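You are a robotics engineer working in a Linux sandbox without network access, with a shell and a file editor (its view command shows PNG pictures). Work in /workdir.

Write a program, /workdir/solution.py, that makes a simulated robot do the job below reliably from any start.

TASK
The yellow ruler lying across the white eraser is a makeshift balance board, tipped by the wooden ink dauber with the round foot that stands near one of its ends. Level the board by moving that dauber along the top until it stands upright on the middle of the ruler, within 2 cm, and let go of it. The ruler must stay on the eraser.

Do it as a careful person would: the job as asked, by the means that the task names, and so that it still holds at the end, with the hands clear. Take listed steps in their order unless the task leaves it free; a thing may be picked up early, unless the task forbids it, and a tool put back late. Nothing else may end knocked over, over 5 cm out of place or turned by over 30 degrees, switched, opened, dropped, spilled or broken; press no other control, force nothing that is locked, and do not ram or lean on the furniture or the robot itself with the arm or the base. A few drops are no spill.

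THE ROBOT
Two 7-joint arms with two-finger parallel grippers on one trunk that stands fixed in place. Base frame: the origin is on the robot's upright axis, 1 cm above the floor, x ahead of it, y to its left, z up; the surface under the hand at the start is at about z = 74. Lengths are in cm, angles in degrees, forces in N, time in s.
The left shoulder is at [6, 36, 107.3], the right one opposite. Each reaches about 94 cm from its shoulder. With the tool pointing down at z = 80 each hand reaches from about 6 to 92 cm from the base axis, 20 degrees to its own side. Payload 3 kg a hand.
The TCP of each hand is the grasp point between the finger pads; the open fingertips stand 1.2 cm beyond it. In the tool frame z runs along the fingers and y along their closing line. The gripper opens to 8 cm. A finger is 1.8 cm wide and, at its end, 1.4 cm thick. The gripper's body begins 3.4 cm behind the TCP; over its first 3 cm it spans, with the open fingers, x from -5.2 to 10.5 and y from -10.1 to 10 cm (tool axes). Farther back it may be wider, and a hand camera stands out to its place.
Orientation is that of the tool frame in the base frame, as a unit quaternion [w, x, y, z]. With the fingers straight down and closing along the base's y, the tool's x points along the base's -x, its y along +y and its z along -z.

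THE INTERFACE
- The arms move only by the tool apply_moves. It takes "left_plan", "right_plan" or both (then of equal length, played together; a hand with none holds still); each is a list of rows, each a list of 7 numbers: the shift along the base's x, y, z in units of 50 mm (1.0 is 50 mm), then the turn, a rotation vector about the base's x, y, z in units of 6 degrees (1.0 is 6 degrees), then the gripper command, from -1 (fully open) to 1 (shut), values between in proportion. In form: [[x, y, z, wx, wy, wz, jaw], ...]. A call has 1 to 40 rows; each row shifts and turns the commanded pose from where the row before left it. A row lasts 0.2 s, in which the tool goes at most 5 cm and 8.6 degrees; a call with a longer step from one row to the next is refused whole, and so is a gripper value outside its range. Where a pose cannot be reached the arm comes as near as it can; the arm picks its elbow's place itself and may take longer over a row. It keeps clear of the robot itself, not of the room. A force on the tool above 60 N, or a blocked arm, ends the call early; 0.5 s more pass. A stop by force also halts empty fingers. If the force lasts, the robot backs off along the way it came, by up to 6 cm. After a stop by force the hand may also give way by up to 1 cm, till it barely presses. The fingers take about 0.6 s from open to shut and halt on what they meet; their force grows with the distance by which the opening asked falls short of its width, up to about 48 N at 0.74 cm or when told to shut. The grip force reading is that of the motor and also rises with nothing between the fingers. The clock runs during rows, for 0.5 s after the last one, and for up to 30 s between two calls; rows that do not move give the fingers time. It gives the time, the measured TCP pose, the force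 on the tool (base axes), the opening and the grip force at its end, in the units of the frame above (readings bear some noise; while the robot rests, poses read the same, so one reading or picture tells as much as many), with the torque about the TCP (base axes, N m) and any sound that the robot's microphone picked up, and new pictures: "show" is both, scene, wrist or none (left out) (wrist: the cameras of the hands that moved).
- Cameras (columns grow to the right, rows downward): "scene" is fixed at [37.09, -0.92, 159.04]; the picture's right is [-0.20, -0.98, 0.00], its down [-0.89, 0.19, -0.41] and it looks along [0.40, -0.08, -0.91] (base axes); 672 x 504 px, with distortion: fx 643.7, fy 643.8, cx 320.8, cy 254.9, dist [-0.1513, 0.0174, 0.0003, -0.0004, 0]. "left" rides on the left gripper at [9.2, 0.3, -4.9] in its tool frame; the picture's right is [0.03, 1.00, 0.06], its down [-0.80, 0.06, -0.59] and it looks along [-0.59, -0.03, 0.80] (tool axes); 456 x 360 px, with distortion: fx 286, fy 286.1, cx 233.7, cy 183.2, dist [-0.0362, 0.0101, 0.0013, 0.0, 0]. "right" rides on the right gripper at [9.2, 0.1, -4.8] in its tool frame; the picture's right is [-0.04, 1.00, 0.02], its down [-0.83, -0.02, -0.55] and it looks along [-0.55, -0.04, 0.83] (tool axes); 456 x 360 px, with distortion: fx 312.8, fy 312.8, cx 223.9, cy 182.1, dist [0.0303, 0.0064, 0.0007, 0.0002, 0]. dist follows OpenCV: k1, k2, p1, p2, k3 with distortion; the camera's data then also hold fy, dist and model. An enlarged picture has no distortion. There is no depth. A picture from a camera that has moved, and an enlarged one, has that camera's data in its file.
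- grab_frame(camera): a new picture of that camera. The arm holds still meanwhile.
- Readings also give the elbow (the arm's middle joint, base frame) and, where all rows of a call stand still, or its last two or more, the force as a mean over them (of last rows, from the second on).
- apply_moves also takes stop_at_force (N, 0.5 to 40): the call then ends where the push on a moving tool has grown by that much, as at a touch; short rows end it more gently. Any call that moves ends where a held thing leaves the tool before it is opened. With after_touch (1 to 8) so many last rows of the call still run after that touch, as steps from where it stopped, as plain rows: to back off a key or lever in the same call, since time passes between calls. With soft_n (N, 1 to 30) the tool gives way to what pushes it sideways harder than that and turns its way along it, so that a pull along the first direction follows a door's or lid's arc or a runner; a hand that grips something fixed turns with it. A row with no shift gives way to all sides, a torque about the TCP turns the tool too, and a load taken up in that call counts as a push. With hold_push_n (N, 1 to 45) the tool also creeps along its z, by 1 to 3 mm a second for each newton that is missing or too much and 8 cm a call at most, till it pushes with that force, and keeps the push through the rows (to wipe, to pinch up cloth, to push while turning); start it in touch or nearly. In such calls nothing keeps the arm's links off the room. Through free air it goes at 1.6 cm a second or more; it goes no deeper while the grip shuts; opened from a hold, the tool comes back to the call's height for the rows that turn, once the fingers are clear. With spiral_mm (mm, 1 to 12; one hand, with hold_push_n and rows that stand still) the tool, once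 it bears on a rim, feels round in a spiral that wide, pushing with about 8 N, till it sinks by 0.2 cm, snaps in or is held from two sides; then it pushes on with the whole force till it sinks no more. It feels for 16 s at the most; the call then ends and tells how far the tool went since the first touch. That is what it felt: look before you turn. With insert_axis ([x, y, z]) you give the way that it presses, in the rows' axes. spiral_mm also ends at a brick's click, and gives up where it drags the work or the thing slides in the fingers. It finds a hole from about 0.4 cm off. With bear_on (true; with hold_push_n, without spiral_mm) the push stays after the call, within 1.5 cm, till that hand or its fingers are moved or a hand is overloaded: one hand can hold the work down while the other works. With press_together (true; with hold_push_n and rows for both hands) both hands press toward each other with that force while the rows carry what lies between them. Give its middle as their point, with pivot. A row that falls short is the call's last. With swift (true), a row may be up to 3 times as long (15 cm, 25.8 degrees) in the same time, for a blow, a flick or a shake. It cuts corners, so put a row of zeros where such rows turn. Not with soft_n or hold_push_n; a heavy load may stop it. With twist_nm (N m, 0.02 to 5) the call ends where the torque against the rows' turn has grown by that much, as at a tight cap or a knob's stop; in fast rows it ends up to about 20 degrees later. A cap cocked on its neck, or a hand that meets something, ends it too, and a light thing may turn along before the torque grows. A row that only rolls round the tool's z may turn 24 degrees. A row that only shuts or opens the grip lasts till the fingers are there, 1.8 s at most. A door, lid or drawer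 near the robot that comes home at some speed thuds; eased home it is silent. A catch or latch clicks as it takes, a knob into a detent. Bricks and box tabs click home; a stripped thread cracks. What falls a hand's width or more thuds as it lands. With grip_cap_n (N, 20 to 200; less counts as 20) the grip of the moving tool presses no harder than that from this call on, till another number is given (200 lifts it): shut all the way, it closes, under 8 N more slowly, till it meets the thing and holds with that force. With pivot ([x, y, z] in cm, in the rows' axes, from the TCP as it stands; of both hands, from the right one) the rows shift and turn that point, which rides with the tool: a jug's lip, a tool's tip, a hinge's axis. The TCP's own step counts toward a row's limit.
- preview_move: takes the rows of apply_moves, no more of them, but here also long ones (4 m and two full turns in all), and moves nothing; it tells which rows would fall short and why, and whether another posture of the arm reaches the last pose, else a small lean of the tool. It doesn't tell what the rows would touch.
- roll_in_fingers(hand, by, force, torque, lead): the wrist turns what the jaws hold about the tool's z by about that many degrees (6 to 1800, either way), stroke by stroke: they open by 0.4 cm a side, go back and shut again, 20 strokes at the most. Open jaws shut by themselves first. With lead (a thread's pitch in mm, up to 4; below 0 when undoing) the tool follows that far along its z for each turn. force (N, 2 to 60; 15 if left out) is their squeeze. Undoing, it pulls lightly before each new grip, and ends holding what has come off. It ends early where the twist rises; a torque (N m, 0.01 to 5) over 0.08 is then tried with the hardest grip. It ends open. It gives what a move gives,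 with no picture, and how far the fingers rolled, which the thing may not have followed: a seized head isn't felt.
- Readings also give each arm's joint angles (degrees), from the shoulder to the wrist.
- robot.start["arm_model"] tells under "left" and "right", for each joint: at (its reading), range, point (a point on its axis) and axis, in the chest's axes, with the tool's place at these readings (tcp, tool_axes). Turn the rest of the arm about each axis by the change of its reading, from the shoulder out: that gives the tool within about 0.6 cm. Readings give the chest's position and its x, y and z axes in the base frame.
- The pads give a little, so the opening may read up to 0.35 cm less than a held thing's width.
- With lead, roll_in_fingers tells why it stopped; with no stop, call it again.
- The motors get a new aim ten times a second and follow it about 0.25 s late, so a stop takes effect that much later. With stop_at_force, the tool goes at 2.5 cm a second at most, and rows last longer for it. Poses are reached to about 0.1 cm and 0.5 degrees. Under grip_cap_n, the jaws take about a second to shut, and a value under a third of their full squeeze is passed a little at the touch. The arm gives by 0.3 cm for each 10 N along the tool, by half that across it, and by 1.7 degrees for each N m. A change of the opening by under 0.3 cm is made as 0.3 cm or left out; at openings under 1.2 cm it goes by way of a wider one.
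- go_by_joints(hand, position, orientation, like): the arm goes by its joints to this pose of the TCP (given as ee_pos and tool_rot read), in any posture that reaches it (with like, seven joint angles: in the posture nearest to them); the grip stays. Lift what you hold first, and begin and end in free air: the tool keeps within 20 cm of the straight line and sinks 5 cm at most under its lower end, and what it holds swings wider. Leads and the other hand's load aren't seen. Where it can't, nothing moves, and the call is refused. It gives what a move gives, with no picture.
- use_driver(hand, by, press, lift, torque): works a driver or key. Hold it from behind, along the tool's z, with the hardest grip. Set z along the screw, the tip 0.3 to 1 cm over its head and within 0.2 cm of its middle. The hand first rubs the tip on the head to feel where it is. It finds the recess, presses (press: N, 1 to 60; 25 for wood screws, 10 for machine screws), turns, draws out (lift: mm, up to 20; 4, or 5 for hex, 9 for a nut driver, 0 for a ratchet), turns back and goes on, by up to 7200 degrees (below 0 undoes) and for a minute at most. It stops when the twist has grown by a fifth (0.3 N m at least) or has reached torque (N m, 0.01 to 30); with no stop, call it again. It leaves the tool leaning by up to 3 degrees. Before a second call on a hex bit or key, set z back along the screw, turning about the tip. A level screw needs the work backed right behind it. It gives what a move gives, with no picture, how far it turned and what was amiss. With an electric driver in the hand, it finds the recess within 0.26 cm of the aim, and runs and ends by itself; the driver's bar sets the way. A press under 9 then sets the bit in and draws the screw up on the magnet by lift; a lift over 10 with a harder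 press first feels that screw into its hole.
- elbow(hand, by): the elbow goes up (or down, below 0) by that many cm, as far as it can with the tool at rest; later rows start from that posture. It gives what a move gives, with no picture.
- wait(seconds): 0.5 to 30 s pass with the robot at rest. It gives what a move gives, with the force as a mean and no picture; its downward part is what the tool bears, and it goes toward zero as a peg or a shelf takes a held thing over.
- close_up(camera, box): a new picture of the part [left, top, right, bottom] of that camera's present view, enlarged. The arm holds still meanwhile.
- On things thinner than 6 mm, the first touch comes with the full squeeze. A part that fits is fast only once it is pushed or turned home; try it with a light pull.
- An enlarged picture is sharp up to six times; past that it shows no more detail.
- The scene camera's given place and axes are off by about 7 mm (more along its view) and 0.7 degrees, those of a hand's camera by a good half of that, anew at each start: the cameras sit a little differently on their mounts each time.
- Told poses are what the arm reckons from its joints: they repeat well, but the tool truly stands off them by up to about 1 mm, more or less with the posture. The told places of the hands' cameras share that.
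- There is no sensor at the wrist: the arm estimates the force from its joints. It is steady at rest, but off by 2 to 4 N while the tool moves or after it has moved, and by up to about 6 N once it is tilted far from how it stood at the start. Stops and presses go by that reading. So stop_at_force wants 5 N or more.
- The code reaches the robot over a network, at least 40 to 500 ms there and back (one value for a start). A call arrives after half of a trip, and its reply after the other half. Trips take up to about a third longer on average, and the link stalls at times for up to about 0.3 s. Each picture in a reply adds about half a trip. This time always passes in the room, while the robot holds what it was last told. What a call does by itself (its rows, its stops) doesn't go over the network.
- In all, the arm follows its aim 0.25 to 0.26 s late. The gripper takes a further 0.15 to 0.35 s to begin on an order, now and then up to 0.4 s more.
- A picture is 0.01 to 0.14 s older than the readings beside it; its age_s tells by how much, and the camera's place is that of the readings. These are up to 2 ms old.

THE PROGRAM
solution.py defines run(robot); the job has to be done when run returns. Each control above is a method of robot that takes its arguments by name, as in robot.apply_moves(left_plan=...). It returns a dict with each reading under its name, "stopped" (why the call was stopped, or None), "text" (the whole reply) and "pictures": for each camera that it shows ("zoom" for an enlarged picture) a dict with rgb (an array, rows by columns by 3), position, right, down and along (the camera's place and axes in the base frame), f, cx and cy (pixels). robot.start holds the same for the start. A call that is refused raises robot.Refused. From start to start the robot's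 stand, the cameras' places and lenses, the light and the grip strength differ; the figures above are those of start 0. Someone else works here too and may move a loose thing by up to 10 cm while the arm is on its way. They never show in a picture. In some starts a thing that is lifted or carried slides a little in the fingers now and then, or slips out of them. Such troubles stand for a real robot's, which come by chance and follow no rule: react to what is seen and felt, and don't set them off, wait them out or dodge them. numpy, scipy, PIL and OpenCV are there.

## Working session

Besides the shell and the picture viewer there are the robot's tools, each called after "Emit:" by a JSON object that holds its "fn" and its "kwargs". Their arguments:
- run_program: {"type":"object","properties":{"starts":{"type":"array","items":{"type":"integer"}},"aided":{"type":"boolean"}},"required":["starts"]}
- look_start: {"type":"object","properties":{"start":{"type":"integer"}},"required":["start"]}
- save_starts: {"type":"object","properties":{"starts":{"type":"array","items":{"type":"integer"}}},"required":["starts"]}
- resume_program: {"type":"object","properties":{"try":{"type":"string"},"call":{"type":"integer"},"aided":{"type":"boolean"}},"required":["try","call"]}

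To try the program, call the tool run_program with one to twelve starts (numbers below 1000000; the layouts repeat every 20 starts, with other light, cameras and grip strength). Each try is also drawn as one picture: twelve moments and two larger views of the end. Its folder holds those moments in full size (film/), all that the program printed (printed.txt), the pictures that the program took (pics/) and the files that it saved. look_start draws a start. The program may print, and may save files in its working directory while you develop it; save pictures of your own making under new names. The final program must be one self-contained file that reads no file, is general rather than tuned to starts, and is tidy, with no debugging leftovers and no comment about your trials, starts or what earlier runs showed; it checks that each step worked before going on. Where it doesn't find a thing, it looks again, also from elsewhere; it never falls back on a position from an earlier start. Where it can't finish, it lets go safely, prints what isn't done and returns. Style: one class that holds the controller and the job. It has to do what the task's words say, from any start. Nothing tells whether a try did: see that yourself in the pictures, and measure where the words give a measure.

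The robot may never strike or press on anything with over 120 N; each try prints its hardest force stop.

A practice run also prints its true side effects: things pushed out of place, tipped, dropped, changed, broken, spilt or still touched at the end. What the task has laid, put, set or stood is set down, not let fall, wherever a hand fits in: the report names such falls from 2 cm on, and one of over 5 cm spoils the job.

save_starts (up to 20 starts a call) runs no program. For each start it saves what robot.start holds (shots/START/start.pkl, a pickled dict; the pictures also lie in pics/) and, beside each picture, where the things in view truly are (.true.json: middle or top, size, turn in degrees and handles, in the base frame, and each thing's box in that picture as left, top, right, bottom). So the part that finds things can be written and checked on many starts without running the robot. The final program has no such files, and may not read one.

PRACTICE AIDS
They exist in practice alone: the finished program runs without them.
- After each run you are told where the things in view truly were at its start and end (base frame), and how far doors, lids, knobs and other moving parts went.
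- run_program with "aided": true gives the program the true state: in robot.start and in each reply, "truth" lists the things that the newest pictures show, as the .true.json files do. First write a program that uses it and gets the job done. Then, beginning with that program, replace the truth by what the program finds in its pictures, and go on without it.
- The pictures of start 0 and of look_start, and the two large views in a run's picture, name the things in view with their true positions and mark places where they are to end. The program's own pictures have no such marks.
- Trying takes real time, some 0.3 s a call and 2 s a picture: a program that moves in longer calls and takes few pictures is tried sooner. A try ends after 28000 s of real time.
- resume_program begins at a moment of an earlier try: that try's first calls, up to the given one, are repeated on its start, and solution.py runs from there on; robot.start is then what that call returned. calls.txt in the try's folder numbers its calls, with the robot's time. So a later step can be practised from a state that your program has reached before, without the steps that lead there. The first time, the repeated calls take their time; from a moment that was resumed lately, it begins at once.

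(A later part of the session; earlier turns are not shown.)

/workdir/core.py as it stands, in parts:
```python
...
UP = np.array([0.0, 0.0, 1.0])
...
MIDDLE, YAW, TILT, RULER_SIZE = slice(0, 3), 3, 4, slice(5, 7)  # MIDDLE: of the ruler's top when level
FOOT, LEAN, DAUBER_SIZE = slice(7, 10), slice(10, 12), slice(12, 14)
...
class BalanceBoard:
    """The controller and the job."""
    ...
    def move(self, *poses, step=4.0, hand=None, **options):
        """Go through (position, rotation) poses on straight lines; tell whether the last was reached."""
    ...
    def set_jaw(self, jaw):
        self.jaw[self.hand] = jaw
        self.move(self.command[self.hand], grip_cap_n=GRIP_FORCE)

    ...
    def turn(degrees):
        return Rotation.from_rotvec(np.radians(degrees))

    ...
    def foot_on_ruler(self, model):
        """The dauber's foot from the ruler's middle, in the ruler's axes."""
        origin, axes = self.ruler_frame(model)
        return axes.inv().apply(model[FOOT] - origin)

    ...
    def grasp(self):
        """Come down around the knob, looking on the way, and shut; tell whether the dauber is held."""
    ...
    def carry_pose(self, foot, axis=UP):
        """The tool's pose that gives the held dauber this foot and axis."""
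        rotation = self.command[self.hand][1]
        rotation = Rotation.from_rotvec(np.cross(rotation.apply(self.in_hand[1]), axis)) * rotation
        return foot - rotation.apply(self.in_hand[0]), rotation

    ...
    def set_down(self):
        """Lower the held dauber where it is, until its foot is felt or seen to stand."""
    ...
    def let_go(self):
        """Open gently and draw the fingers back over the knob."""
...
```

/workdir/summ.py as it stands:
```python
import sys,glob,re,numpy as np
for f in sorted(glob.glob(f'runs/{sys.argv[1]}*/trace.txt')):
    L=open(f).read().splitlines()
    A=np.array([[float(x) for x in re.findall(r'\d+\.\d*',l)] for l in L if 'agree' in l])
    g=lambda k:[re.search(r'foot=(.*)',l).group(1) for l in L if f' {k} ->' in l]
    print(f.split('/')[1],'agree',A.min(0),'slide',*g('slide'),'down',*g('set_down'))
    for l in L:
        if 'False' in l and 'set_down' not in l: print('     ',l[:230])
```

```bash
cd /workdir && sed -i "s/if 'False' in l and 'set_down' not in l/if 'False' in l and 'set_down' not in l and not l.startswith('23 ')/" summ.py && python3 summ.py 007
```

```text
007_start1029 agree [1.   0.91] slide [ 0.04 -0.1   0.15] lean=[ 0.2 -0.2] down [ 0.05 -0.14 -0.01] lean=[ 0.1 -0.4]
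007_start105 agree [0.99 0.95] slide [ 0.08 -0.14  0.16] lean=[ 0.  -0.2] down [ 0.06 -0.18  0.02] lean=[ 0.  -0.2]
007_start1133 agree [0.99 0.99] slide [-0.04  0.07  0.14] lean=[0.  0.2] down [-0.08  0.05 -0.07] lean=[ 0. -0.]
007_start1230 agree [1.   0.97] slide [-0.01 -0.09  0.16] lean=[0. 0.] down [ 0.02 -0.12 -0.04] lean=[ 0.  -0.1]
007_start207 agree [1.   0.98] slide [ 0.08 -0.17  0.19] lean=[-0.3  0.1] down [ 0.1  -0.21  0.02] lean=[-0.3 -0. ]
007_start308 agree [1.  0.9] slide [ 0.1  -0.01  0.16] lean=[ 0.  -0.1] down [ 0.08 -0.04 -0.02] lean=[-0.  -0.2]
007_start411 agree [1.   0.99] slide [ 0.   -0.06  0.16] lean=[ 0.  -0.2] down [ 0.02 -0.05 -0.01] lean=[ 0.  -0.1]
007_start514 agree [0.99 1.  ] slide [-0.02 -0.12  0.27] lean=[0.2 0.1] down [-0.02 -0.18 -0.08] lean=[ 0.2 -0. ]
007_start615 agree [1.   0.99] slide [ 0.1  -0.01  0.17] lean=[0.2 0.3] down [ 0.08 -0.05 -0.  ] lean=[ 0.3 -0. ]
007_start717 agree [1. 1.] slide [ 0.02 -0.07  0.21] lean=[-0.  -0.2] down [ 0.01 -0.12 -0.03] lean=[-0.1 -0.2]
007_start820 agree [0.99 0.99] slide [-0.   -0.05  0.19] lean=[0.2 0.1] down [-0.01 -0.11  0.03] lean=[ 0.2 -0.1]
007_start922 agree [1.   0.99] slide [0.1  0.01 0.13] lean=[0.1 0. ] down [ 0.05 -0.05  0.02] lean=[0.1 0.1]
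```

```bash
cd /workdir && wc -l core.py tail.py && cat core.py
```

```text
  586 core.py
   27 tail.py
  613 total
"""Level a ruler that lies across an eraser by moving the ink dauber along its top to its middle.

Ruler and dauber are warm in colour against the table. A model of both is fitted to their outlines
in the hand camera's pictures: before the grasp, after every stretch of the way and at the end.
Lengths are in cm, angles in degrees, forces in N.
"""

import cv2
import numpy as np
from scipy.ndimage import gaussian_filter1d, map_coordinates
from scipy.spatial.transform import Rotation

UP = np.array([0.0, 0.0, 1.0])

# The robot.
SHOULDER = {"left": np.array([6.0, 36.0, 107.3]), "right": np.array([6.0, -36.0, 107.3])}
PARKED = {"left": np.array([48.0, 40.0, 102.0]), "right": np.array([48.0, -40.0, 102.0])}
STRAIGHT_DOWN = Rotation.from_euler("y", 180, degrees=True)
EASY_REACH = 80.0  # level distance from the shoulder
OPEN, SHUT = -1.0, 1.0

# Nominal shapes; the fit measures how the present ones differ.
TABLE_Z = 74.0
RULER_LENGTH, RULER_WIDTH, RULER_THICKNESS = 31.2, 3.4, 0.3
ERASER_WIDTH, ERASER_HEIGHT = 2.1, 1.1
FELT = np.array([(0.1, 1.49), (0.98, 1.49)])  # the dauber's profile: (height, radius)
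WOOD = np.array([(0.98, 1.54), (1.6, 1.54), (2.15, 0.79), (3.5, 0.69), (4.8, 1.08), (5.6, 1.18), (6.3, 0.79)])

# The job.
GRIP_HEIGHT = 5.3  # of the TCP over the dauber's foot
GRIP_FORCE = 20
CLEARANCE = 0.18  # of the foot over the eraser, where the ruler cannot give way under it
STRETCH = 3.2  # of the way between two looks
TOLERANCE = 2.0
ATTEMPTS = 6

# Entries of the model vector.
MIDDLE, YAW, TILT, RULER_SIZE = slice(0, 3), 3, 4, slice(5, 7)  # MIDDLE: of the ruler's top when level
FOOT, LEAN, DAUBER_SIZE = slice(7, 10), slice(10, 12), slice(12, 14)
MOUNT = slice(14, 20)  # shift and turn of the hand's camera from its told place
MODEL_SIZE = 20

COLD, WARM, HIDDEN = 0, 1, 2


class BalanceBoard:
    """The controller and the job."""

    def __init__(self, robot):
        self.robot = robot
        self.reading = robot.start
        self.hand = None
        self.jaw = {hand: OPEN for hand in SHOULDER}
        self.command = {hand: self.pose(hand) for hand in SHOULDER}
        self.model = None
        self.views = []
        self.mount = {}  # of each hand's camera, once measured from close by
        self.in_hand = None
        self.top_on_eraser = -np.inf  # height of the ruler, once measured from close by

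    # ---- motion

    def pose(self, hand):
        w, x, y, z = self.reading[hand + "_tool_rot"]
        return np.array(self.reading[hand + "_ee_pos"], float), Rotation.from_quat([x, y, z, w])

    def move(self, *poses, step=4.0, hand=None, **options):
        """Go through (position, rotation) poses on straight lines; tell whether the last was reached."""
        hand = hand or self.hand
        position, rotation = self.command[hand]
        rows = []
        for next_position, next_rotation in poses:
            shift, turn = next_position - position, (next_rotation * rotation.inv()).as_rotvec(degrees=True)
            count = int(max(np.linalg.norm(shift) / step, np.linalg.norm(turn) / min(7, 4 * step))) + 1
            rows += [[*(shift / 5 / count), *(turn / 6 / count), self.jaw[hand]]] * count
            position, rotation = next_position, next_rotation
        rows = np.array(rows + [[0] * 6 + [self.jaw[hand]]] * 2, float).tolist()
        for first in range(0, len(rows), 40):
            self.reading = self.robot.apply_moves(**{hand + "_plan": rows[first:first + 40]}, **options)
            if self.reading["stopped"]:
                break
        reached = self.pose(hand)
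        arrived = (not self.reading["stopped"] and np.linalg.norm(reached[0] - position) < 0.7
                   and np.degrees((reached[1] * rotation.inv()).magnitude()) < 3)
        self.command[hand] = (position, rotation) if arrived else reached
        return arrived

    def set_jaw(self, jaw):
        self.jaw[self.hand] = jaw
        self.move(self.command[self.hand], grip_cap_n=GRIP_FORCE)

    def holding(self):
        """Whether the shut jaws stand on something as thick as the dauber's handle."""
        return self.jaw[self.hand] == SHUT and 1.1 < self.reading[self.hand + "_opening"] < 3.0

    def park(self, hand):
        position, rotation = self.command[hand]
        if np.linalg.norm(position - PARKED[hand]) > 1:
            raised = position + max(0.0, PARKED[hand][2] - 8 - position[2]) * UP
            self.move((raised, rotation), (PARKED[hand], STRAIGHT_DOWN), hand=hand)

    def reach(self, hand, model):
        return max(np.linalg.norm((model[entry] - SHOULDER[hand])[:2]) for entry in (MIDDLE, FOOT))

    def choose_hand(self, model):
        """Take the hand nearer to dauber and middle, unless the present one does; tell if it changed."""
        nearer, other = sorted(SHOULDER, key=lambda hand: self.reach(hand, model))
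        if self.hand == nearer or (self.hand and self.reach(self.hand, model) < EASY_REACH):
            return False
        self.park(other)
        self.hand = nearer
        return True

    def facing(self, model, lean, swing=0.0):
        """Tool rotation with the jaws closing along the ruler and the fingers leaning away from the robot."""
        yaw = np.radians(model[YAW])
        along = np.array([np.cos(yaw), np.sin(yaw), 0.0])
        if np.cross(along, UP) @ (model[MIDDLE] - SHOULDER[self.hand]) < 0:
            along = -along
        down = Rotation.from_matrix(np.c_[np.cross(UP, along), along, -UP])
        return self.turn(swing * UP) * self.turn(-lean * along) * down

    # ---- geometry of the model

    @staticmethod
    def turn(degrees):
        return Rotation.from_rotvec(np.radians(degrees))

    @staticmethod
    def vector(*entries):
        """A model vector from (entry, value) pairs, zero elsewhere."""
        result = np.zeros(MODEL_SIZE)
        for entry, value in entries:
            result[entry] = value
        return result

    @staticmethod
    def ruler_frame(model):
        """The middle of the ruler's top, and its axes: along, across and up."""
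        rise = ERASER_WIDTH / 2 * abs(np.sin(np.radians(model[TILT])))
        return model[MIDDLE] + rise * UP, Rotation.from_euler("ZY", [model[YAW], model[TILT]], degrees=True)

    def dauber_turn(self, model):
        return self.turn([*model[LEAN], 0.0])

    @staticmethod
    def lean_of(axis):
        """The LEAN entries of a dauber with this axis."""
        hinge = np.cross(UP, axis)[:2]
        return np.degrees(np.arctan2(np.linalg.norm(hinge), axis[2])) * hinge / max(np.linalg.norm(hinge), 1e-9)

    def foot_on_ruler(self, model):
        """The dauber's foot from the ruler's middle, in the ruler's axes."""
        origin, axes = self.ruler_frame(model)
        return axes.inv().apply(model[FOOT] - origin)

    def solids(self, model):
        """Corners of the convex parts from the bottom up: ruler, felt, then the wood's segments."""
        half = np.array([RULER_LENGTH, RULER_WIDTH]) / 2 * (1 + model[RULER_SIZE])
        rim = np.array([(0.3, -0.3), (0.0, -1.0), (0.3, -1.7)]) * RULER_THICKNESS / 2  # rounded: (inset, height)
        slab = [(sx * (half[0] - inset - cut), sy * (half[1] - inset - 0.15 + cut), z)
                for sx in (-1, 1) for sy in (-1, 1) for cut in (0, 0.15) for inset, z in rim]
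        origin, axes = self.ruler_frame(model)
        parts = [origin + axes.apply(slab)]
        angles = np.linspace(0, 2 * np.pi, 48, endpoint=False)
        girth, height = 1 + model[DAUBER_SIZE]
        circle = girth * np.c_[np.cos(angles), np.sin(angles), 0 * angles]
        lean = self.dauber_turn(model)
        for profile in (FELT, WOOD):
            rings = [model[FOOT] + lean.apply(r * circle + h * height * UP) for h, r in profile]
            parts += [np.vstack(pair) for pair in zip(rings, rings[1:])]
        return parts

    # ---- pictures

    @staticmethod
    def make_view(picture, fingers=()):
        """Undistort a picture, balance its colours on the table and keep how warm each pixel is."""
        rgb = np.asarray(picture["rgb"], np.float32)
        lens = np.array([[picture["f"], 0, picture["cx"]],
                         [0, picture.get("fy", picture["f"]), picture["cy"]], [0, 0, 1]], float)
        dist = np.array(picture.get("dist", np.zeros(5)), float)
        maps = cv2.initUndistortRectifyMap(lens, dist, None, lens, rgb.shape[1::-1], cv2.CV_32FC1)
        rgb = cv2.remap(rgb, *maps, cv2.INTER_LINEAR, borderMode=cv2.BORDER_REPLICATE)
        rgb /= np.maximum(np.median(rgb[rgb[..., 2] >= np.median(rgb[..., 2])], axis=0), 1)
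        red, green, blue = rgb.transpose(2, 0, 1)
        return {"position": np.array(picture["position"], float), "lens": lens, "fingers": list(fingers),
                "axes": np.array([picture[name] for name in ("right", "down", "along")], float),
                "tint": red - blue,
                "warm": np.clip(((red - blue) / (red + blue + 0.15) - 0.07) / 0.17, 0, 1),
                "brown": (red - green) / np.maximum(red - blue, 0.2)}

    def look(self):
        """A view from the working hand's camera, with boxes around the fingers."""
        picture = self.robot.grab_frame(camera=self.hand)["pictures"][self.hand]
        position, rotation = self.pose(self.hand)
        gap = self.reading[self.hand + "_opening"] / 2
        box = np.array([(x, gap + y, z) for x in (-1.4, 1.4) for y in (-0.3, 3.0) for z in (-3.0, 1.6)])
        return self.make_view(picture, [position + rotation.apply(box * [1, side, 1]) for side in (-1, 1)])

    def look_at(self, point, rotation, distance):
        """Aim the hand's camera at a point from a distance, and look."""
        start, camera = self.robot.start, self.robot.start["pictures"][self.hand]
        w, x, y, z = start[self.hand + "_tool_rot"]
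        sight = np.add(camera["position"], distance * np.array(camera["along"])) - start[self.hand + "_ee_pos"]
        self.move((point - (rotation * Rotation.from_quat([x, y, z, w]).inv()).apply(sight), rotation))
        return self.look()

    def project(self, view, model, points):
        local = (np.reshape(points, (-1, 3)) - view["position"]) @ view["axes"].T - model[MOUNT][:3]
        local = self.turn(model[MOUNT][3:]).apply(local)
        pixels = local[:, :2] / np.maximum(local[:, 2:], 1.0) * view["lens"].diagonal()[:2] + view["lens"][:2, 2]
        return pixels.reshape(*np.shape(points)[:-1], 2)

    @staticmethod
    def sample(image, pixels, outside=np.nan):
        return map_coordinates(image, [pixels[..., 1], pixels[..., 0]], order=1, cval=outside)

    # ---- fitting the model to outlines

    def outline(self, view, model, with_dauber):
        """Points where the model shows a border of warm and cold, each as a mix of two corners."""
        solids = self.solids(model)[:None if with_dauber else 1]
        colours = [COLD if k == 1 else WARM for k in range(len(solids))] + [HIDDEN] * len(view["fingers"])
        hulls, found, first = [], [], 0
        for solid, colour in zip(solids + view["fingers"], colours):
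            pixels = self.project(view, model, solid)
            a = cv2.convexHull(pixels.astype(np.float32), returnPoints=False).ravel()
            b = np.roll(a, -1)
            sides = pixels[b] - pixels[a]
            lengths = np.maximum(np.linalg.norm(sides, axis=1), 1e-6)
            normals = sides[:, ::-1] * [1, -1] / lengths[:, None]
            hulls.append((normals, (normals * pixels[a]).sum(1), colour))
            way = np.linspace(0, lengths.sum(), int(np.clip(lengths.sum() / 3, 1, 700)), endpoint=False)
            k = np.searchsorted(lengths.cumsum(), way, side="right")
            mix = 1 - (lengths.cumsum()[k] - way) / lengths[k]
            found.append(np.c_[first + a[k], first + b[k], mix, pixels[a[k]] + mix[:, None] * sides[k], normals[k]])
            first += len(solid)
        found = np.vstack(found)
        probes = found[:, 3:5] + np.array([-2, -0.05, 0.05, 2])[:, None, None] * found[:, 5:]
        painted = np.full(probes.shape[:2], COLD)
        for normals, offsets, colour in hulls:
            painted[(probes @ normals.T <= offsets).all(-1)] = colour
        keep = (painted[0] == painted[1]) & (painted[2] == painted[3]) & (painted[1] + painted[2] == COLD + WARM)
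        keep &= ((found[:, 3:5] > 6) & (found[:, 3:5] < np.array(view["warm"].shape[::-1]) - 7)).all(1)
        found, outward = found[keep], (painted[1] - painted[2])[keep]
        return {"a": found[:, 0].astype(int), "b": found[:, 1].astype(int), "mix": found[:, 2:3],
                "pixels": found[:, 3:5], "normals": found[:, 5:] * outward[:, None],
                "dauber": found[:, 0] >= len(solids[0])}

    def match(self, view, model, radius, with_dauber=True):
        """The outline, with how many pixels from each of its points the picture's own border lies."""
        edge = self.outline(view, model, with_dauber)
        steps = np.arange(-radius - 2, radius + 2.1, 0.5)
        lines = self.sample(view["warm" if radius > 3 else "tint"],
                            edge["pixels"][:, None] + steps[:, None] * edge["normals"][:, None])
        fall = np.nan_to_num(-gaussian_filter1d(lines, 1.2, axis=1, order=1))
        peak = steps[np.argmax(fall * np.exp(-0.5 * (steps / (radius + 2)) ** 2), axis=1)]
        fall = np.maximum(fall, 0) * (np.abs(steps - peak[:, None]) <= 2)
        edge["seen"] = fall.sum(1) > (0.3 if radius > 3 else 0.06)
        edge["offset"] = (fall ** 2 @ steps) / np.maximum((fall ** 2).sum(1), 1e-9)
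        return edge

    def outline_places(self, views, edges, model):
        """Where a model puts the given outline points, along their normals."""
        corners = np.vstack(self.solids(model))
        places = []
        for view, edge in zip(views, edges):
            pixels = self.project(view, model, corners)
            pixels = pixels[edge["a"]] * (1 - edge["mix"]) + pixels[edge["b"]] * edge["mix"]
            places.append((pixels * edge["normals"]).sum(1))
        return np.concatenate(places)

    def fit(self, views, guess, spread):
        """Pull the model onto the views' borders; spread tells how far each entry may be off."""
        model, free = guess.copy(), np.flatnonzero(spread)
        for radius in (28, 20, 12, 8, 5, 3, 2, 2):
            edges = [self.match(view, model, radius, spread[FOOT].any()) for view in views]
            offset, seen = (np.concatenate([edge[key] for edge in edges]) for key in ("offset", "seen"))
            places = self.outline_places(views, edges, model)
            nudged = [self.outline_places(views, edges, model + self.vector((k, 1e-3 * spread[k]))) for k in free]
            slope = (np.array(nudged) - places) / 1e-3
            weighted = slope * seen / (1 + (offset / (0.3 * radius)) ** 2) / (radius ** 2 / 2)
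            model[free] += spread[free] * np.linalg.solve(weighted @ slope.T + np.eye(len(free)),
                                                          weighted @ offset - (model - guess)[free] / spread[free])
< truncated lines 290-299 >
... views)

    # ---- finding things

    def find_ruler(self, view):
        """Search a top view of the table for a warm bar of the ruler's size; a rough model or None."""
        cell, count = 0.3, 401
        centre = np.array([70.0, 0.0, TABLE_Z + ERASER_HEIGHT + RULER_THICKNESS])
        x, y = np.meshgrid(*[(np.arange(count) - count // 2) * cell] * 2)
        top = self.sample(view["warm"], self.project(view, self.vector(), centre + np.dstack([x, y, 0 * x])), 0.5)
        length, width = (int(size / cell) | 1 for size in (RULER_LENGTH, 0.8 * RULER_WIDTH))
        best, model = 0.55, None
        for yaw in range(0, 180, 2):
            warp = cv2.getRotationMatrix2D((count // 2, count // 2), yaw, 1)
            turned = cv2.warpAffine(top, warp, (count, count), borderValue=0.5)
            bar, cap = cv2.blur(turned, (length, width)), cv2.blur(turned, (width, width))
            score = bar - np.maximum(*(np.roll(bar, k * (width + 4), axis=0) for k in (-1, 1)))
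            score -= 0.15 * np.maximum(*(np.roll(cap, k * (length + width) // 2, axis=1) for k in (-1, 1)))
            _, peak, _, place = cv2.minMaxLoc(score)
            if peak > best:
                shift = (cv2.invertAffineTransform(warp) @ [*place, 1] - count // 2) * cell
                best, model = peak, self.vector((MIDDLE, centre + [*shift, 0]), (YAW, yaw))
        if model is not None:
            model[FOOT] = self.brownest_place(view, model)
        return model

    def brownest_place(self, view, model):
        """A first guess at the dauber's place on the ruler, good enough to choose a hand."""
        origin, axes = self.ruler_frame(model)
        line = origin + axes.apply(np.outer(np.linspace(-0.5, 0.5, 63), [RULER_LENGTH, 0, 0]))
        band = self.project(view, model, line[:, None] + axes.apply(np.outer(np.linspace(-1, 1, 9), [0, 1, 0])))
        warm, brown = (self.sample(view[key], band, 0.0) for key in ("warm", "brown"))
        return line[np.argmax(gaussian_filter1d((warm * (brown - np.median(brown))).mean(1), 2))]

    def dauber_guesses(self, view, model):
        """Models with the dauber where its handle shows best: on the ruler, then on the table near it."""
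        origin, axes = self.ruler_frame(model)
        end, side = RULER_LENGTH / 2, RULER_WIDTH / 2
        grid = np.mgrid[-end - 11:end + 11:0.4, -12:12.1:0.4, 0:1].reshape(3, -1).T
        on_ruler = origin + axes.apply(grid[(np.abs(grid[:, :2]) < [end, side]).all(1)])
        on_table = origin + axes.apply(grid[(np.abs(grid[:, :2]) > [end + 1, side + 1]).any(1)])
        on_table[:, 2] = model[MIDDLE][2] - RULER_THICKNESS - ERASER_HEIGHT
        evidence = 2 * view["warm"] - 1
        slab = cv2.convexHull(self.project(view, model, self.solids(model)[0]).astype(np.int32))
        cv2.fillConvexPoly(evidence, slab, 0)
        across, height = np.mgrid[-2:2.1:0.4, 1:8.6:0.5].reshape(2, -1)
        inside = (np.abs(across) < np.interp(height, *WOOD.T)) & (height < WOOD[-1].sum())
        for feet, axis in ((on_ruler, axes.apply(UP)), (on_table, UP)):
            sideways = np.cross(feet - view["position"], axis)
            sideways /= np.linalg.norm(sideways, axis=1, keepdims=True)
            points = feet[:, None] + across[:, None] * sideways[:, None] + height[:, None] * axis
            values = self.sample(evidence, self.project(view, model, points), 0.0)
            score = values[:, inside].mean(1) - values[:, ~inside].mean(1)
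            for _ in range(3):
                if score.max() > 0.5:
                    guess = model.copy()
                    guess[FOOT], guess[LEAN] = feet[score.argmax()], self.lean_of(axis)
                    score[np.linalg.norm(feet - guess[FOOT], axis=1) < 2] = 0
                    yield guess

    def find_dauber(self, view, rough):
        """Fit ruler and dauber to one view of the whole board; the model or None."""
        ruler = self.vector((MIDDLE, 2), (YAW, 5), (TILT, 4))
        for guess in self.dauber_guesses(view, self.fit([view], rough, ruler)):
            model = self.fit([view], guess, ruler + self.vector((FOOT, [1, 1, 0.1]), (LEAN, 1)))
            if self.confirmed([view], model):
                return model
        return None

    def distant_views(self):
        """Views in which to seek the ruler: from the scene camera, then from both hands."""
        if self.hand is None:
            yield self.make_view(self.robot.start["pictures"]["scene"])
        for hand in SHOULDER:
            self.park(hand)
        yield self.make_view(self.robot.grab_frame(camera="scene")["pictures"]["scene"])
        for hand, shoulder in SHOULDER.items():
            self.hand = hand
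            for share in (0.2, 0.8):
                yield self.look_at(np.array([78.0, share * shoulder[1], TABLE_Z]), STRAIGHT_DOWN, 42)
            self.park(hand)

    def overview(self, rough):
        """Look at the whole board, from other sides if need be; (view, model) or None."""
        camera = self.robot.start["pictures"][self.hand]
        distance = (RULER_LENGTH + 12) * camera["f"] / np.shape(camera["rgb"])[1]
        for swing, farther in ((0, 1.0), (0, 1.1), (20, 1.35), (-20, 1.35)):
            view = self.look_at(rough[MIDDLE], self.facing(rough, 3, swing), farther * distance)
            found = self.find_ruler(view)
            if found is None:
                continue
            in_full_view = np.linalg.norm((found - rough)[MIDDLE][:2]) < 4
            rough = found
            model = self.find_dauber(view, rough) if in_full_view else None
            if model is not None:
                return view, model
        return None

    def refine(self, views, guess):
        """Fit everything, the camera's mount too, to several views; keep the model if all confirm it."""
        spread = self.vector((MIDDLE, 2), (YAW, 5), (TILT, 4), (RULER_SIZE, 0.04), (FOOT, 2), (LEAN, 5),
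                             (DAUBER_SIZE, 0.04), (MOUNT, 0 if self.hand in self.mount else 0.35))
        guess = guess.copy()
        guess[MOUNT] = self.mount.get(self.hand, 0)
        model = self.fit(views, guess, spread)
        if not self.confirmed(views, model):
            return False
        self.views, self.model = views, model
        return True

    def measure(self, rough):
        """Measure ruler and dauber from three sides; tell whether that worked."""
        self.choose_hand(rough)
        seen = self.overview(rough)
        if seen and self.choose_hand(seen[1]):
            seen = self.overview(seen[1])
        if not seen:
            return False
        view, model = seen
        point = 0.85 * model[FOOT] + 0.15 * model[MIDDLE] + 4 * UP
        sides = [self.look_at(point, self.facing(model, 18, swing), 21) for swing in (-28, 28)]
        return self.refine([view] + sides, model)

    def survey(self):
        """Measure the board where it was last seen, else seek it anew."""
        for _ in range(2):
            if self.model is not None and self.measure(self.model):
                return True
            for view in self.distant_views():
                rough = self.find_ruler(view)
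                if rough is not None:
                    if self.measure(rough):
                        return True
                    self.park(self.hand)
        return False

    # ---- the job

    def grip_pose(self, back=0.0):
        """The tool's pose at the dauber's knob, or that far back along the fingers."""
        lean = np.clip(12 + 3 * (self.reach(self.hand, self.model) - EASY_REACH), 12, 26)
        stance = self.dauber_turn(self.model)
        rotation = stance * self.facing(self.model, lean)
        knob = self.model[FOOT] + stance.apply(GRIP_HEIGHT * (1 + self.model[DAUBER_SIZE][1]) * UP)
        return knob - rotation.apply([0, 0, back]), rotation

    def grasp(self):
        """Come down around the knob, looking on the way, and shut; tell whether the dauber is held."""
        for back, options in ((4.5, {"step": 2.5}), (0.0, {"step": 0.5, "stop_at_force": 8})):
            if not self.move(self.grip_pose(back), **options):
                return False
            if not self.refine(self.views + [self.look()], self.model):
                return False
        if not self.move(self.grip_pose(), step=0.3):
            return False
        if not self.mount:
            self.top_on_eraser = self.model[MIDDLE][2]
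        self.mount[self.hand] = self.model[MOUNT]
        self.note_hold()
        self.set_jaw(SHUT)
        return self.track()

    def note_hold(self):
        """Remember the dauber's foot and axis in the tool's frame."""
        position, rotation = self.pose(self.hand)
        self.in_hand = rotation.inv().apply([self.model[FOOT] - position, self.dauber_turn(self.model).apply(UP)])

    def track(self):
        """See how the dauber sits in the fingers and how the ruler lies; tell whether it is still held."""
        if not self.holding():
            return False
        position, rotation = self.pose(self.hand)
        foot, axis = rotation.apply(self.in_hand)
        self.model[FOOT], self.model[LEAN] = position + foot, self.lean_of(axis)
        view = self.look()
        spread = self.vector((MIDDLE, [0.05, 0.05, 0]), (YAW, 0.1), (TILT, 3), (FOOT, 0.6), (LEAN, 8))
        model = self.fit([view], self.model, spread)
        if self.confirmed([view], model):
            self.model = model
            self.note_hold()
        return True

    def carry_pose(self, foot, axis=UP):
        """The tool's pose that gives the held dauber this foot and axis."""
        rotation = self.command[self.hand][1]
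        rotation = Rotation.from_rotvec(np.cross(rotation.apply(self.in_hand[1]), axis)) * rotation
        return foot - rotation.apply(self.in_hand[0]), rotation

    def way_pose(self, outward, distance):
        """The tool's pose for the dauber that far from the middle.

        The hand bears the dauber, so the ruler's low end floats just off the table and rests only
        lightly against the foot; it comes level by itself as the foot nears the eraser.
        """
        pivot = ERASER_WIDTH / 2
        over_eraser = pivot + FELT[0, 1] + 0.3
        slope = ERASER_HEIGHT / (RULER_LENGTH / 2 - pivot)
        height = np.interp(distance - over_eraser, [0, 1, 1 + RULER_LENGTH], [CLEARANCE, 0, -slope * RULER_LENGTH])
        axis = UP - outward * min(height, 0) / max(distance - pivot, pivot)
        return self.carry_pose(self.model[MIDDLE] + distance * outward + height * UP, axis / np.linalg.norm(axis))

    def fetch(self):
        """Bring a dauber that stands beside the ruler over its top; tell whether it is still held."""
        along, across, _ = self.foot_on_ruler(self.model)
        if abs(across) < RULER_WIDTH / 2 and abs(along) < RULER_LENGTH / 2:
            return True
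        over = self.model[MIDDLE] + 1.5 * UP
        lifted = np.array([*self.model[FOOT][:2], over[2]])
        arrived = self.move(self.carry_pose(lifted), self.carry_pose(over), step=1.0)
        return self.track() and arrived

    def slide(self):
        """Move the dauber along the top, stretch by stretch; tell whether it is upright at the middle."""
        for _ in range(14):
            along, across, _ = self.foot_on_ruler(self.model)
            if np.hypot(along, across) < 0.25 and np.linalg.norm(self.model[LEAN]) < 2.5:
                return True
            outward = self.turn(self.model[YAW] * UP).apply([np.copysign(1, along), 0, 0])
            goal = abs(along) - STRETCH if abs(along) > 1.2 * STRETCH else 0.0
            way = [self.way_pose(outward, distance) for distance in np.linspace(abs(along), goal, 9)]
            self.move(*way, step=0.5, stop_at_force=8)
            if not self.track():
                return False
        return False

    def set_down(self):
        """Lower the held dauber where it is, until its foot is felt or seen to stand."""
        for _ in range(5):
            along, across, _ = np.abs(self.foot_on_ruler(self.model))
            if across < RULER_WIDTH / 2 and along < RULER_LENGTH / 2:
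                sink = np.interp(along, [ERASER_WIDTH / 2, RULER_LENGTH / 2], [0, ERASER_HEIGHT])
            else:
                sink = ERASER_HEIGHT + RULER_THICKNESS
            ground = self.model[MIDDLE][2] - sink
            position, rotation = self.command[self.hand]
            drop = max(self.model[FOOT][2] - ground, 0) + 0.12
            touched = not self.move((position - drop * UP, rotation), step=0.1, stop_at_force=5)
            if not self.track() or self.model[FOOT][2] - ground < (0.3 if touched else 0.1):
                return

    def let_go(self):
        """Open gently and draw the fingers back over the knob."""
        if self.jaw[self.hand] == SHUT:
            self.set_jaw(0.0)
            self.set_jaw(OPEN)
        position, rotation = self.command[self.hand]
        self.move((position + 2 * UP, rotation), step=0.7)
        self.move((position + 7 * UP, rotation), step=2.5)

    def faults(self, tolerance):
        """What the board, as last measured, lacks of the job."""
        along, across, height = self.foot_on_ruler(self.model)
        checks = {"the ruler is off the eraser": self.model[MIDDLE][2] < self.top_on_eraser - 0.7 * ERASER_HEIGHT,
                  "the ruler is not level": abs(self.model[TILT]) > 1.5,
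                  "the dauber is not upright on the ruler": abs(height) > 0.5 or np.linalg.norm(self.model[LEAN]) > 7,
                  "the dauber is not on the middle": np.hypot(along, across) > tolerance}
        return [fault for fault, present in checks.items() if present]

    def work(self):
        """Measure, move the dauber and measure again until the board is right; give what is not."""
        if not self.survey():
            return ["the ruler with the standing dauber was not found"]
        for _ in range(ATTEMPTS):
            if not self.faults(TOLERANCE / 2):
                break
            if not (self.grasp() and self.fetch() and self.slide()):
                print("The dauber did not get to the middle; looking again.")
            if self.holding():
                self.set_down()
            self.let_go()
            if not self.survey():
                return ["the dauber is no longer seen standing on or near the ruler"]
        return self.faults(TOLERANCE)

    def run(self):
        try:
            faults = self.work()
        except self.robot.Refused as refusal:
            faults = [f"a call was refused ({refusal})"]
            if self.hand:
                self.let_go()
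        for hand in SHOULDER:
            self.park(hand)
        if faults:
            print("Not done: " + "; ".join(faults) + ".")
        else:
            print(f"Done: the dauber stands {np.hypot(*self.foot_on_ruler(self.model)[:2]):.1f} cm from the middle "
                  f"and the ruler is level within {abs(self.model[TILT]):.1f} degrees.")


def run(robot):
    BalanceBoard(robot).run()
```

```bash
cd /workdir && cat tail.py && cat summ.py && ls && ls runs | tail -30
```

```text
import pickle as _pk
class _Log:
    def __init__(s, robot):
        s.r = robot; s.start = robot.start; s.Refused = robot.Refused; s.log = [("start", {}, robot.start)]
    def __getattr__(s, name):
        def call(**k):
            o = getattr(s.r, name)(**k); s.log.append((name, k, o)); return o
        return call
def _wrap(job, name, out):
    f = getattr(job, name)
    def g(*a, **k):
        r = f(*a, **k); m = job.model; h = job.hand or "left"; R = job.reading
        line = f"{len(job.robot.log)-1} t={R['clock']} {name} -> {r if isinstance(r,(bool,np.bool_,list)) else r is not None} {h} stop={R['stopped'] and R['stopped'][:90]} op={R[h+'_opening']} F={R[h+'_ft_force']}"
        if m is not None: line += f" mid={m[MIDDLE].round(2)} tilt={m[TILT]:.1f} foot={job.foot_on_ruler(m).round(2)} lean={m[LEAN].round(1)}"
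        if name == "agreement": out.append(f"   agree {np.round(r,2)}")
        elif name != "move" or not r: out.append(line)
        return r
    setattr(job, name, g)
def run(robot):
    L = _Log(robot); job = BalanceBoard(L); out = []
    for n in ("move", "overview", "refine", "track", "grasp", "slide", "set_down", "agreement"): _wrap(job, n, out)
    if "_mischief" in globals(): _mischief(job, out)
    try: job.run()
    finally:
        _pk.dump(L.log, open("log.pkl", "wb")); open("trace.txt", "w").write("\n".join(out) + "\n")
import sys,glob,re,numpy as np
for f in sorted(glob.glob(f'runs/{sys.argv[1]}*/trace.txt')):
    L=open(f).read().splitlines()
    A=np.array([[float(x) for x in re.findall(r'\d+\.\d*',l)] for l in L if 'agree' in l])
    g=lambda k:[re.search(r'foot=(.*)',l).group(1) for l in L if f' {k} ->' in l]
    print(f.split('/')[1],'agree',A.min(0),'slide',*g('slide'),'down',*g('set_down'))
    for l in L:
        if 'False' in l and 'set_down' not in l and not l.startswith('23 '): print('     ',l[:230])
core.py
crops.py
explore.py
lst.py
off.py
pics
replay.py
runs
shots
solution.py
start0
summ.py
t1.py
t2.py
t3.py
t4.py
tail.py
004_start12
004_start19
004_start4
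004_start5
004_start8
005_start5
006_start20
006_start24
006_start28
006_start29
006_start30
006_start31
006_start32
006_start34
006_start35
006_start36
006_start37
006_start39
007_start1029
007_start105
007_start1133
007_start1230
007_start207
007_start308
007_start411
007_start514
007_start615
007_start717
007_start820
007_start922
```

```bash
cd /workdir && sed -n 286,304p core.py && cat > mis1.py <<'EOF'


def _mischief(job, out):
    """Fault injection for testing the recovery code; the case depends on the start."""
    key = int(abs(job.robot.start["left_ee_pos"][0]) * 100) % 4
    out.append(f"case {key}")
    print("case", key)
    track = job.track
    state = {"n": 0}
    def t():
        state["n"] += 1
        if state["n"] == 2 + key:
            keep = job.jaw[job.hand]
            job.set_jaw(0.2)
            job.jaw[job.hand] = 0.2
            r = track()
            job.jaw[job.hand] = keep
            return r
        return track()
    job.track = t
EOF
cat core.py tail.py mis1.py > solution.py
```

```text
        return model

    def agreement(self, view, model):
        """The shares of the ruler's and of the dauber's outline that the picture confirms."""
        edge = self.match(view, model, 3)
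        good = edge["seen"] & (np.abs(edge["offset"]) < 1.8)
        return [good[part].mean() if part.sum() >= 12 else 0.0 for part in (~edge["dauber"], edge["dauber"])]

    def confirmed(self, views, model):
        return all(min(self.agreement(view, model)) > 0.6 for view in views)

    # ---- finding things

    def find_ruler(self, view):
        """Search a top view of the table for a warm bar of the ruler's size; a rough model or None."""
        cell, count = 0.3, 401
        centre = np.array([70.0, 0.0, TABLE_Z + ERASER_HEIGHT + RULER_THICKNESS])
        x, y = np.meshgrid(*[(np.arange(count) - count // 2) * cell] * 2)
        top = self.sample(view["warm"], self.project(view, self.vector(), centre + np.dstack([x, y, 0 * x])), 0.5)
```

Emit:
{"fn": "run_program", "kwargs": {"starts": [0,1,2,3,6,7], "aided": true}}

```text
start 0: the program ran to its end; ended at 84 s after 52 calls; force stops 0; side effects: none; picture: runs/008_start0/film.png
truly, at the start (base frame, cm): ink dauber middle [73.2, -19.8, 77.8], turned -94.0 degrees; ruler middle [74.6, -7.3, 75.3], turned -96.0 degrees; eraser middle [74.6, -7.3, 74.6], turned -6.0 degrees; wooden plaque middle [85.7, -39.1, 74.2], turned -109.0 degrees; wooden plaque middle [81.8, -61.2, 74.2], turned -92.0 degrees
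truly, at the end (base frame, cm): ink dauber middle [74.6, -7.2, 78.7], turned -94.0 degrees; ruler middle [74.6, -7.3, 75.3], turned -96.0 degrees
truly, parts that move: ink pad lid turns from 0 (shut) to 120 (open) degrees: -0 at the start, -0 to -0 on the way, -0 at the end
case 0
The dauber did not get to the middle; looking again.
Done: the dauber stands 0.3 cm from the middle and the ruler is level within 0.1 degrees.

start 1: the program ran to its end; ended at 91 s after 52 calls; force stops 0; side effects: none; picture: runs/008_start1/film.png
truly, at the start (base frame, cm): ink dauber middle [69.3, -12.2, 79.6], turned -92.0 degrees; ruler middle [70.2, 0.3, 77.1], turned -94.0 degrees; eraser middle [70.2, 0.3, 76.3], turned -4.0 degrees; wooden plaque middle [81.0, -32.7, 76.0], turned -101.0 degrees; crumpled green paper ball middle [80.0, 39.4, 77.1], turned -114.0 degrees; cotton swab middle [94.4, 20.8, 79.6], turned -73.0 degrees; cotton swab middle [94.8, 20.3, 79.5], turned -156.0 degrees; cotton swab middle [95.1, 20.9, 79.6], turned -130.0 degrees; cotton swab middle [95.3, 20.5, 79.3], turned -90.0 degrees; cotton swab middle [95.3, 20.8, 79.3], turned -116.0 degrees; cotton swab middle [95.5, 20.9, 79.6], turned -144.0 degrees; bone folder middle [92.9, -24.9, 76.1], turned 7.0 degrees; red paper vase middle [95.1, 20.7, 78.0], turned -106.0 degrees; wooden plaque middle [80.4, -49.1, 76.0], turned -97.0 degrees; lilac blossom paper middle [95.9, 8.5, 75.9], its own corners [[100.1, 15.8, 75.8], [99.0, 0.8, 75.8], [99.0, 0.8, 75.8], [100.0, 15.8, 75.8]], 51% lying open
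truly, at the end (base frame, cm): ink dauber middle [70.2, 0.3, 80.4], turned -93.0 degrees; ruler middle [70.2, 0.3, 77.0], turned -94.0 degrees; crumpled green paper ball middle [80.0, 39.4, 77.1], turned -114.0 degrees; wooden plaque middle [80.4, -49.1, 76.0], turned -97.0 degrees; wooden plaque middle [81.0, -32.7, 76.0], turned -101.0 degrees
truly, parts that move: ink pad lid turns from 0 (shut) to 120 (open) degrees: -0 at the start, -0 to -0 on the way, -0 at the end
case 1
The dauber did not get to the middle; looking again.
Done: the dauber stands 0.1 cm from the middle and the ruler is level within 0.2 degrees.

start 2: the program ran to its end; ended at 96 s after 52 calls; force stops 0; side effects: none; picture: runs/008_start2/film.png
truly, at the start (base frame, cm): ink dauber middle [69.8, -3.2, 78.2], turned -86.0 degrees; ruler middle [69.2, 9.5, 75.8], turned -87.0 degrees; eraser middle [69.2, 9.5, 75.0], turned 3.0 degrees; wooden plaque middle [85.1, -22.3, 74.6], turned -139.0 degrees; crumpled green paper ball middle [81.6, 53.7, 75.7], turned -104.0 degrees; lilac blossom paper middle [93.7, 20.9, 74.6], its own corners [[96.9, 28.5, 74.5], [97.7, 13.6, 74.5], [97.7, 13.6, 74.5], [96.9, 28.5, 74.5]], 51% lying open; wooden plaque middle [85.4, -39.0, 74.6], turned -106.0 degrees
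truly, at the end (base frame, cm): ink dauber middle [69.1, 9.4, 79.1], turned -86.0 degrees; ruler middle [69.2, 9.5, 75.7], turned -87.0 degrees
truly, parts that move: ink pad lid turns from 0 (shut) to 120 (open) degrees: -0 at the start, -0 to -0 on the way, -0 at the end
case 0
The dauber did not get to the middle; looking again.
Done: the dauber stands 0.1 cm from the middle and the ruler is level within 0.1 degrees.

start 3: the program ran to its end; ended at 80 s after 54 calls; force stops 0; side effects: none; picture: runs/008_start3/film.png
truly, at the start (base frame, cm): ink dauber middle [67.7, -13.8, 78.8], turned -94.0 degrees; ruler middle [69.2, -1.2, 76.4], turned -97.0 degrees; crumpled green paper ball middle [82.2, 35.0, 76.3], turned -152.0 degrees; wooden plaque middle [76.9, -32.9, 75.2], turned -55.0 degrees; bone folder middle [83.1, -19.5, 75.3], turned -66.0 degrees; wooden plaque middle [76.8, -50.3, 75.2], turned -102.0 degrees; eraser middle [69.2, -1.2, 75.6], turned -7.0 degrees; cotton swab middle [98.3, 25.9, 78.9], turned -58.0 degrees; cotton swab middle [98.3, 26.3, 78.5], turned -83.0 degrees; cotton swab middle [98.5, 26.2, 78.5], turned -127.0 degrees; cotton swab middle [98.6, 27.0, 78.5], turned -174.0 degrees; cotton swab middle [98.6, 26.8, 78.5], turned -56.0 degrees; cotton swab middle [98.6, 25.7, 78.4], turned -166.0 degrees; cotton swab middle [98.7, 25.6, 78.5], turned -114.0 degrees; cotton swab middle [98.9, 26.2, 78.5], turned -140.0 degrees; cotton swab middle [99.0, 25.8, 78.3], turned -100.0 degrees
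truly, at the end (base frame, cm): ink dauber middle [69.2, -1.4, 79.7], turned -94.0 degrees; ruler middle [69.2, -1.2, 76.3], turned -97.0 degrees; wooden plaque middle [76.9, -32.9, 75.2], turned -55.0 degrees; wooden plaque middle [76.8, -50.3, 75.2], turned -102.0 degrees; crumpled green paper ball middle [82.2, 35.0, 76.3], turned -152.0 degrees; crumpled pink paper ball middle [76.6, -62.6, 76.3], turned -37.0 degrees
truly, parts that move: ink pad lid turns from 0 (shut) to 120 (open) degrees: -0 at the start, -0 to -0 on the way, -0 at the end
case 0
The dauber did not get to the middle; looking again.
Done: the dauber stands 0.2 cm from the middle and the ruler is level within 0.1 degrees.

start 6: the program ran to its end; ended at 53 s after 33 calls; force stops 0; side effects: none; picture: runs/008_start6/film.png
truly, at the start (base frame, cm): ink dauber middle [70.2, -6.8, 78.6], turned -88.0 degrees; ruler middle [70.1, 6.2, 76.2], turned -90.0 degrees; eraser middle [70.1, 6.2, 75.4], turned 0.0 degrees; wooden plaque middle [81.5, -42.6, 75.0], turned -80.0 degrees; wooden plaque middle [88.5, -23.1, 75.0], turned -86.0 degrees; bone folder middle [91.0, -11.3, 75.1], turned -55.0 degrees; crumpled green paper ball middle [83.4, 41.0, 76.1], turned -101.0 degrees; crumpled pink paper ball middle [80.6, -53.7, 76.3], turned -40.0 degrees; lilac blossom paper middle [95.2, 16.2, 75.0], its own corners [[98.8, 23.7, 74.8], [98.8, 8.7, 74.8], [98.8, 8.7, 74.9], [98.8, 23.7, 74.9]], 51% lying open; ink pad lid middle [98.1, -36.2, 76.4], turned to -0.0 degrees (shut 0.0, open 120.0); ink pad middle [98.2, -36.4, 75.4], turned -145.0 degrees
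truly, at the end (base frame, cm): ink dauber middle [69.9, 6.5, 79.5], turned -88.0 degrees; ruler middle [70.1, 6.2, 76.1], turned -90.0 degrees; wooden plaque middle [81.5, -42.6, 75.0], turned -80.0 degrees; crumpled pink paper ball middle [80.6, -53.7, 76.3], turned -40.0 degrees; crumpled green paper ball middle [83.4, 41.0, 76.1], turned -101.0 degrees
truly, parts that move: ink pad lid turns from 0 (shut) to 120 (open) degrees: -0 at the start, -0 to -0 on the way, -0 at the end
case 3
The dauber did not get to the middle; looking again.
Done: the dauber stands 0.4 cm from the middle and the ruler is level within 0.1 degrees.

start 7: the program ran to its end; ended at 82 s after 52 calls; force stops 0; side effects: none; picture: runs/008_start7/film.png
truly, at the start (base frame, cm): ink dauber middle [71.0, -9.3, 79.1], turned -89.0 degrees; ruler middle [70.9, 3.1, 76.6], turned -89.0 degrees; wooden plaque middle [83.0, -26.7, 75.5], turned -87.0 degrees; eraser middle [70.9, 3.1, 75.8], turned 1.0 degrees; wooden plaque middle [84.3, -44.2, 75.5], turned -115.0 degrees; crumpled green paper ball middle [81.3, 38.4, 76.6], turned -83.0 degrees; bone folder middle [96.1, -17.0, 75.6], turned -30.0 degrees
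truly, at the end (base frame, cm): ink dauber middle [70.9, 3.1, 79.9], turned -89.0 degrees; ruler middle [70.9, 3.1, 76.5], turned -89.0 degrees; crumpled green paper ball middle [81.3, 38.4, 76.6], turned -83.0 degrees
case 1
The dauber did not get to the middle; looking again.
Done: the dauber stands 0.2 cm from the middle and the ruler is level within 0.3 degrees.
```

```bash
cd /workdir && cat > mis2.py <<'EOF'


def _mischief(job, out):
    """Stage the dauber elsewhere with the robot itself, to test the recovery code."""
    ruler = [t for t in job.robot.start["truth"] if t.get("name") == "ruler"] if isinstance(job.robot.start.get("truth"), list) else None
    key = int(round(abs(job.robot.start["left_ee_pos"][1]) * 100)) % 6
    out.append(f"case {key}")
    print("case", key)
    def stage(along, across):
        h = BalanceBoard(job.robot)
        h.reading, h.command = job.reading, dict(job.command)
        assert h.survey() and h.grasp()
        s = np.sign(h.foot_on_ruler(h.model)[0])
        u = h.turn(h.model[YAW] * UP).apply([s, 0, 0]); v = np.cross(UP, u); v *= np.sign(v[0])
        z = h.model[MIDDLE][2] + 0.8
        goal = h.model[MIDDLE] + along * u + across * v
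        h.move(h.carry_pose(np.array([*h.model[FOOT][:2], z])), h.carry_pose(np.array([*goal[:2], z])), step=0.7)
        h.track(); h.set_down(); h.let_go()
        job.reading, job.command = h.reading, dict(h.command)
        out.append("staged")
    where = [(12, -6), (10, 5.5), (-12, 0), (8.5, 0), (13, -5), (11, 0)][key]
    if key < 3:
        stage(*where)
    else:
        survey = job.survey
        state = {"n": 0}
        def sv():
            r = survey(); state["n"] += 1
            if state["n"] == 1: stage(*where)
            return r
        job.survey = sv
EOF
python3 - <<'EOF'
import pickle
for s in range(20):
    d=pickle.load(open(f'/workdir/shots/{s}/start.pkl','rb'))
    print(s,int(round(abs(d["left_ee_pos"][1])*100))%6, end=' | ')
EOF
cat core.py tail.py mis2.py > solution.py
```

```text
0 3 | 1 4 | 2 3 | 3 3 | 4 5 | 5 4 | 6 3 | 7 4 | 8 1 | 9 5 | 10 5 | 11 0 | 12 2 | 13 3 | 14 4 | 15 4 | 16 3 | 17 4 | 18 2 | 19 2 | 
```

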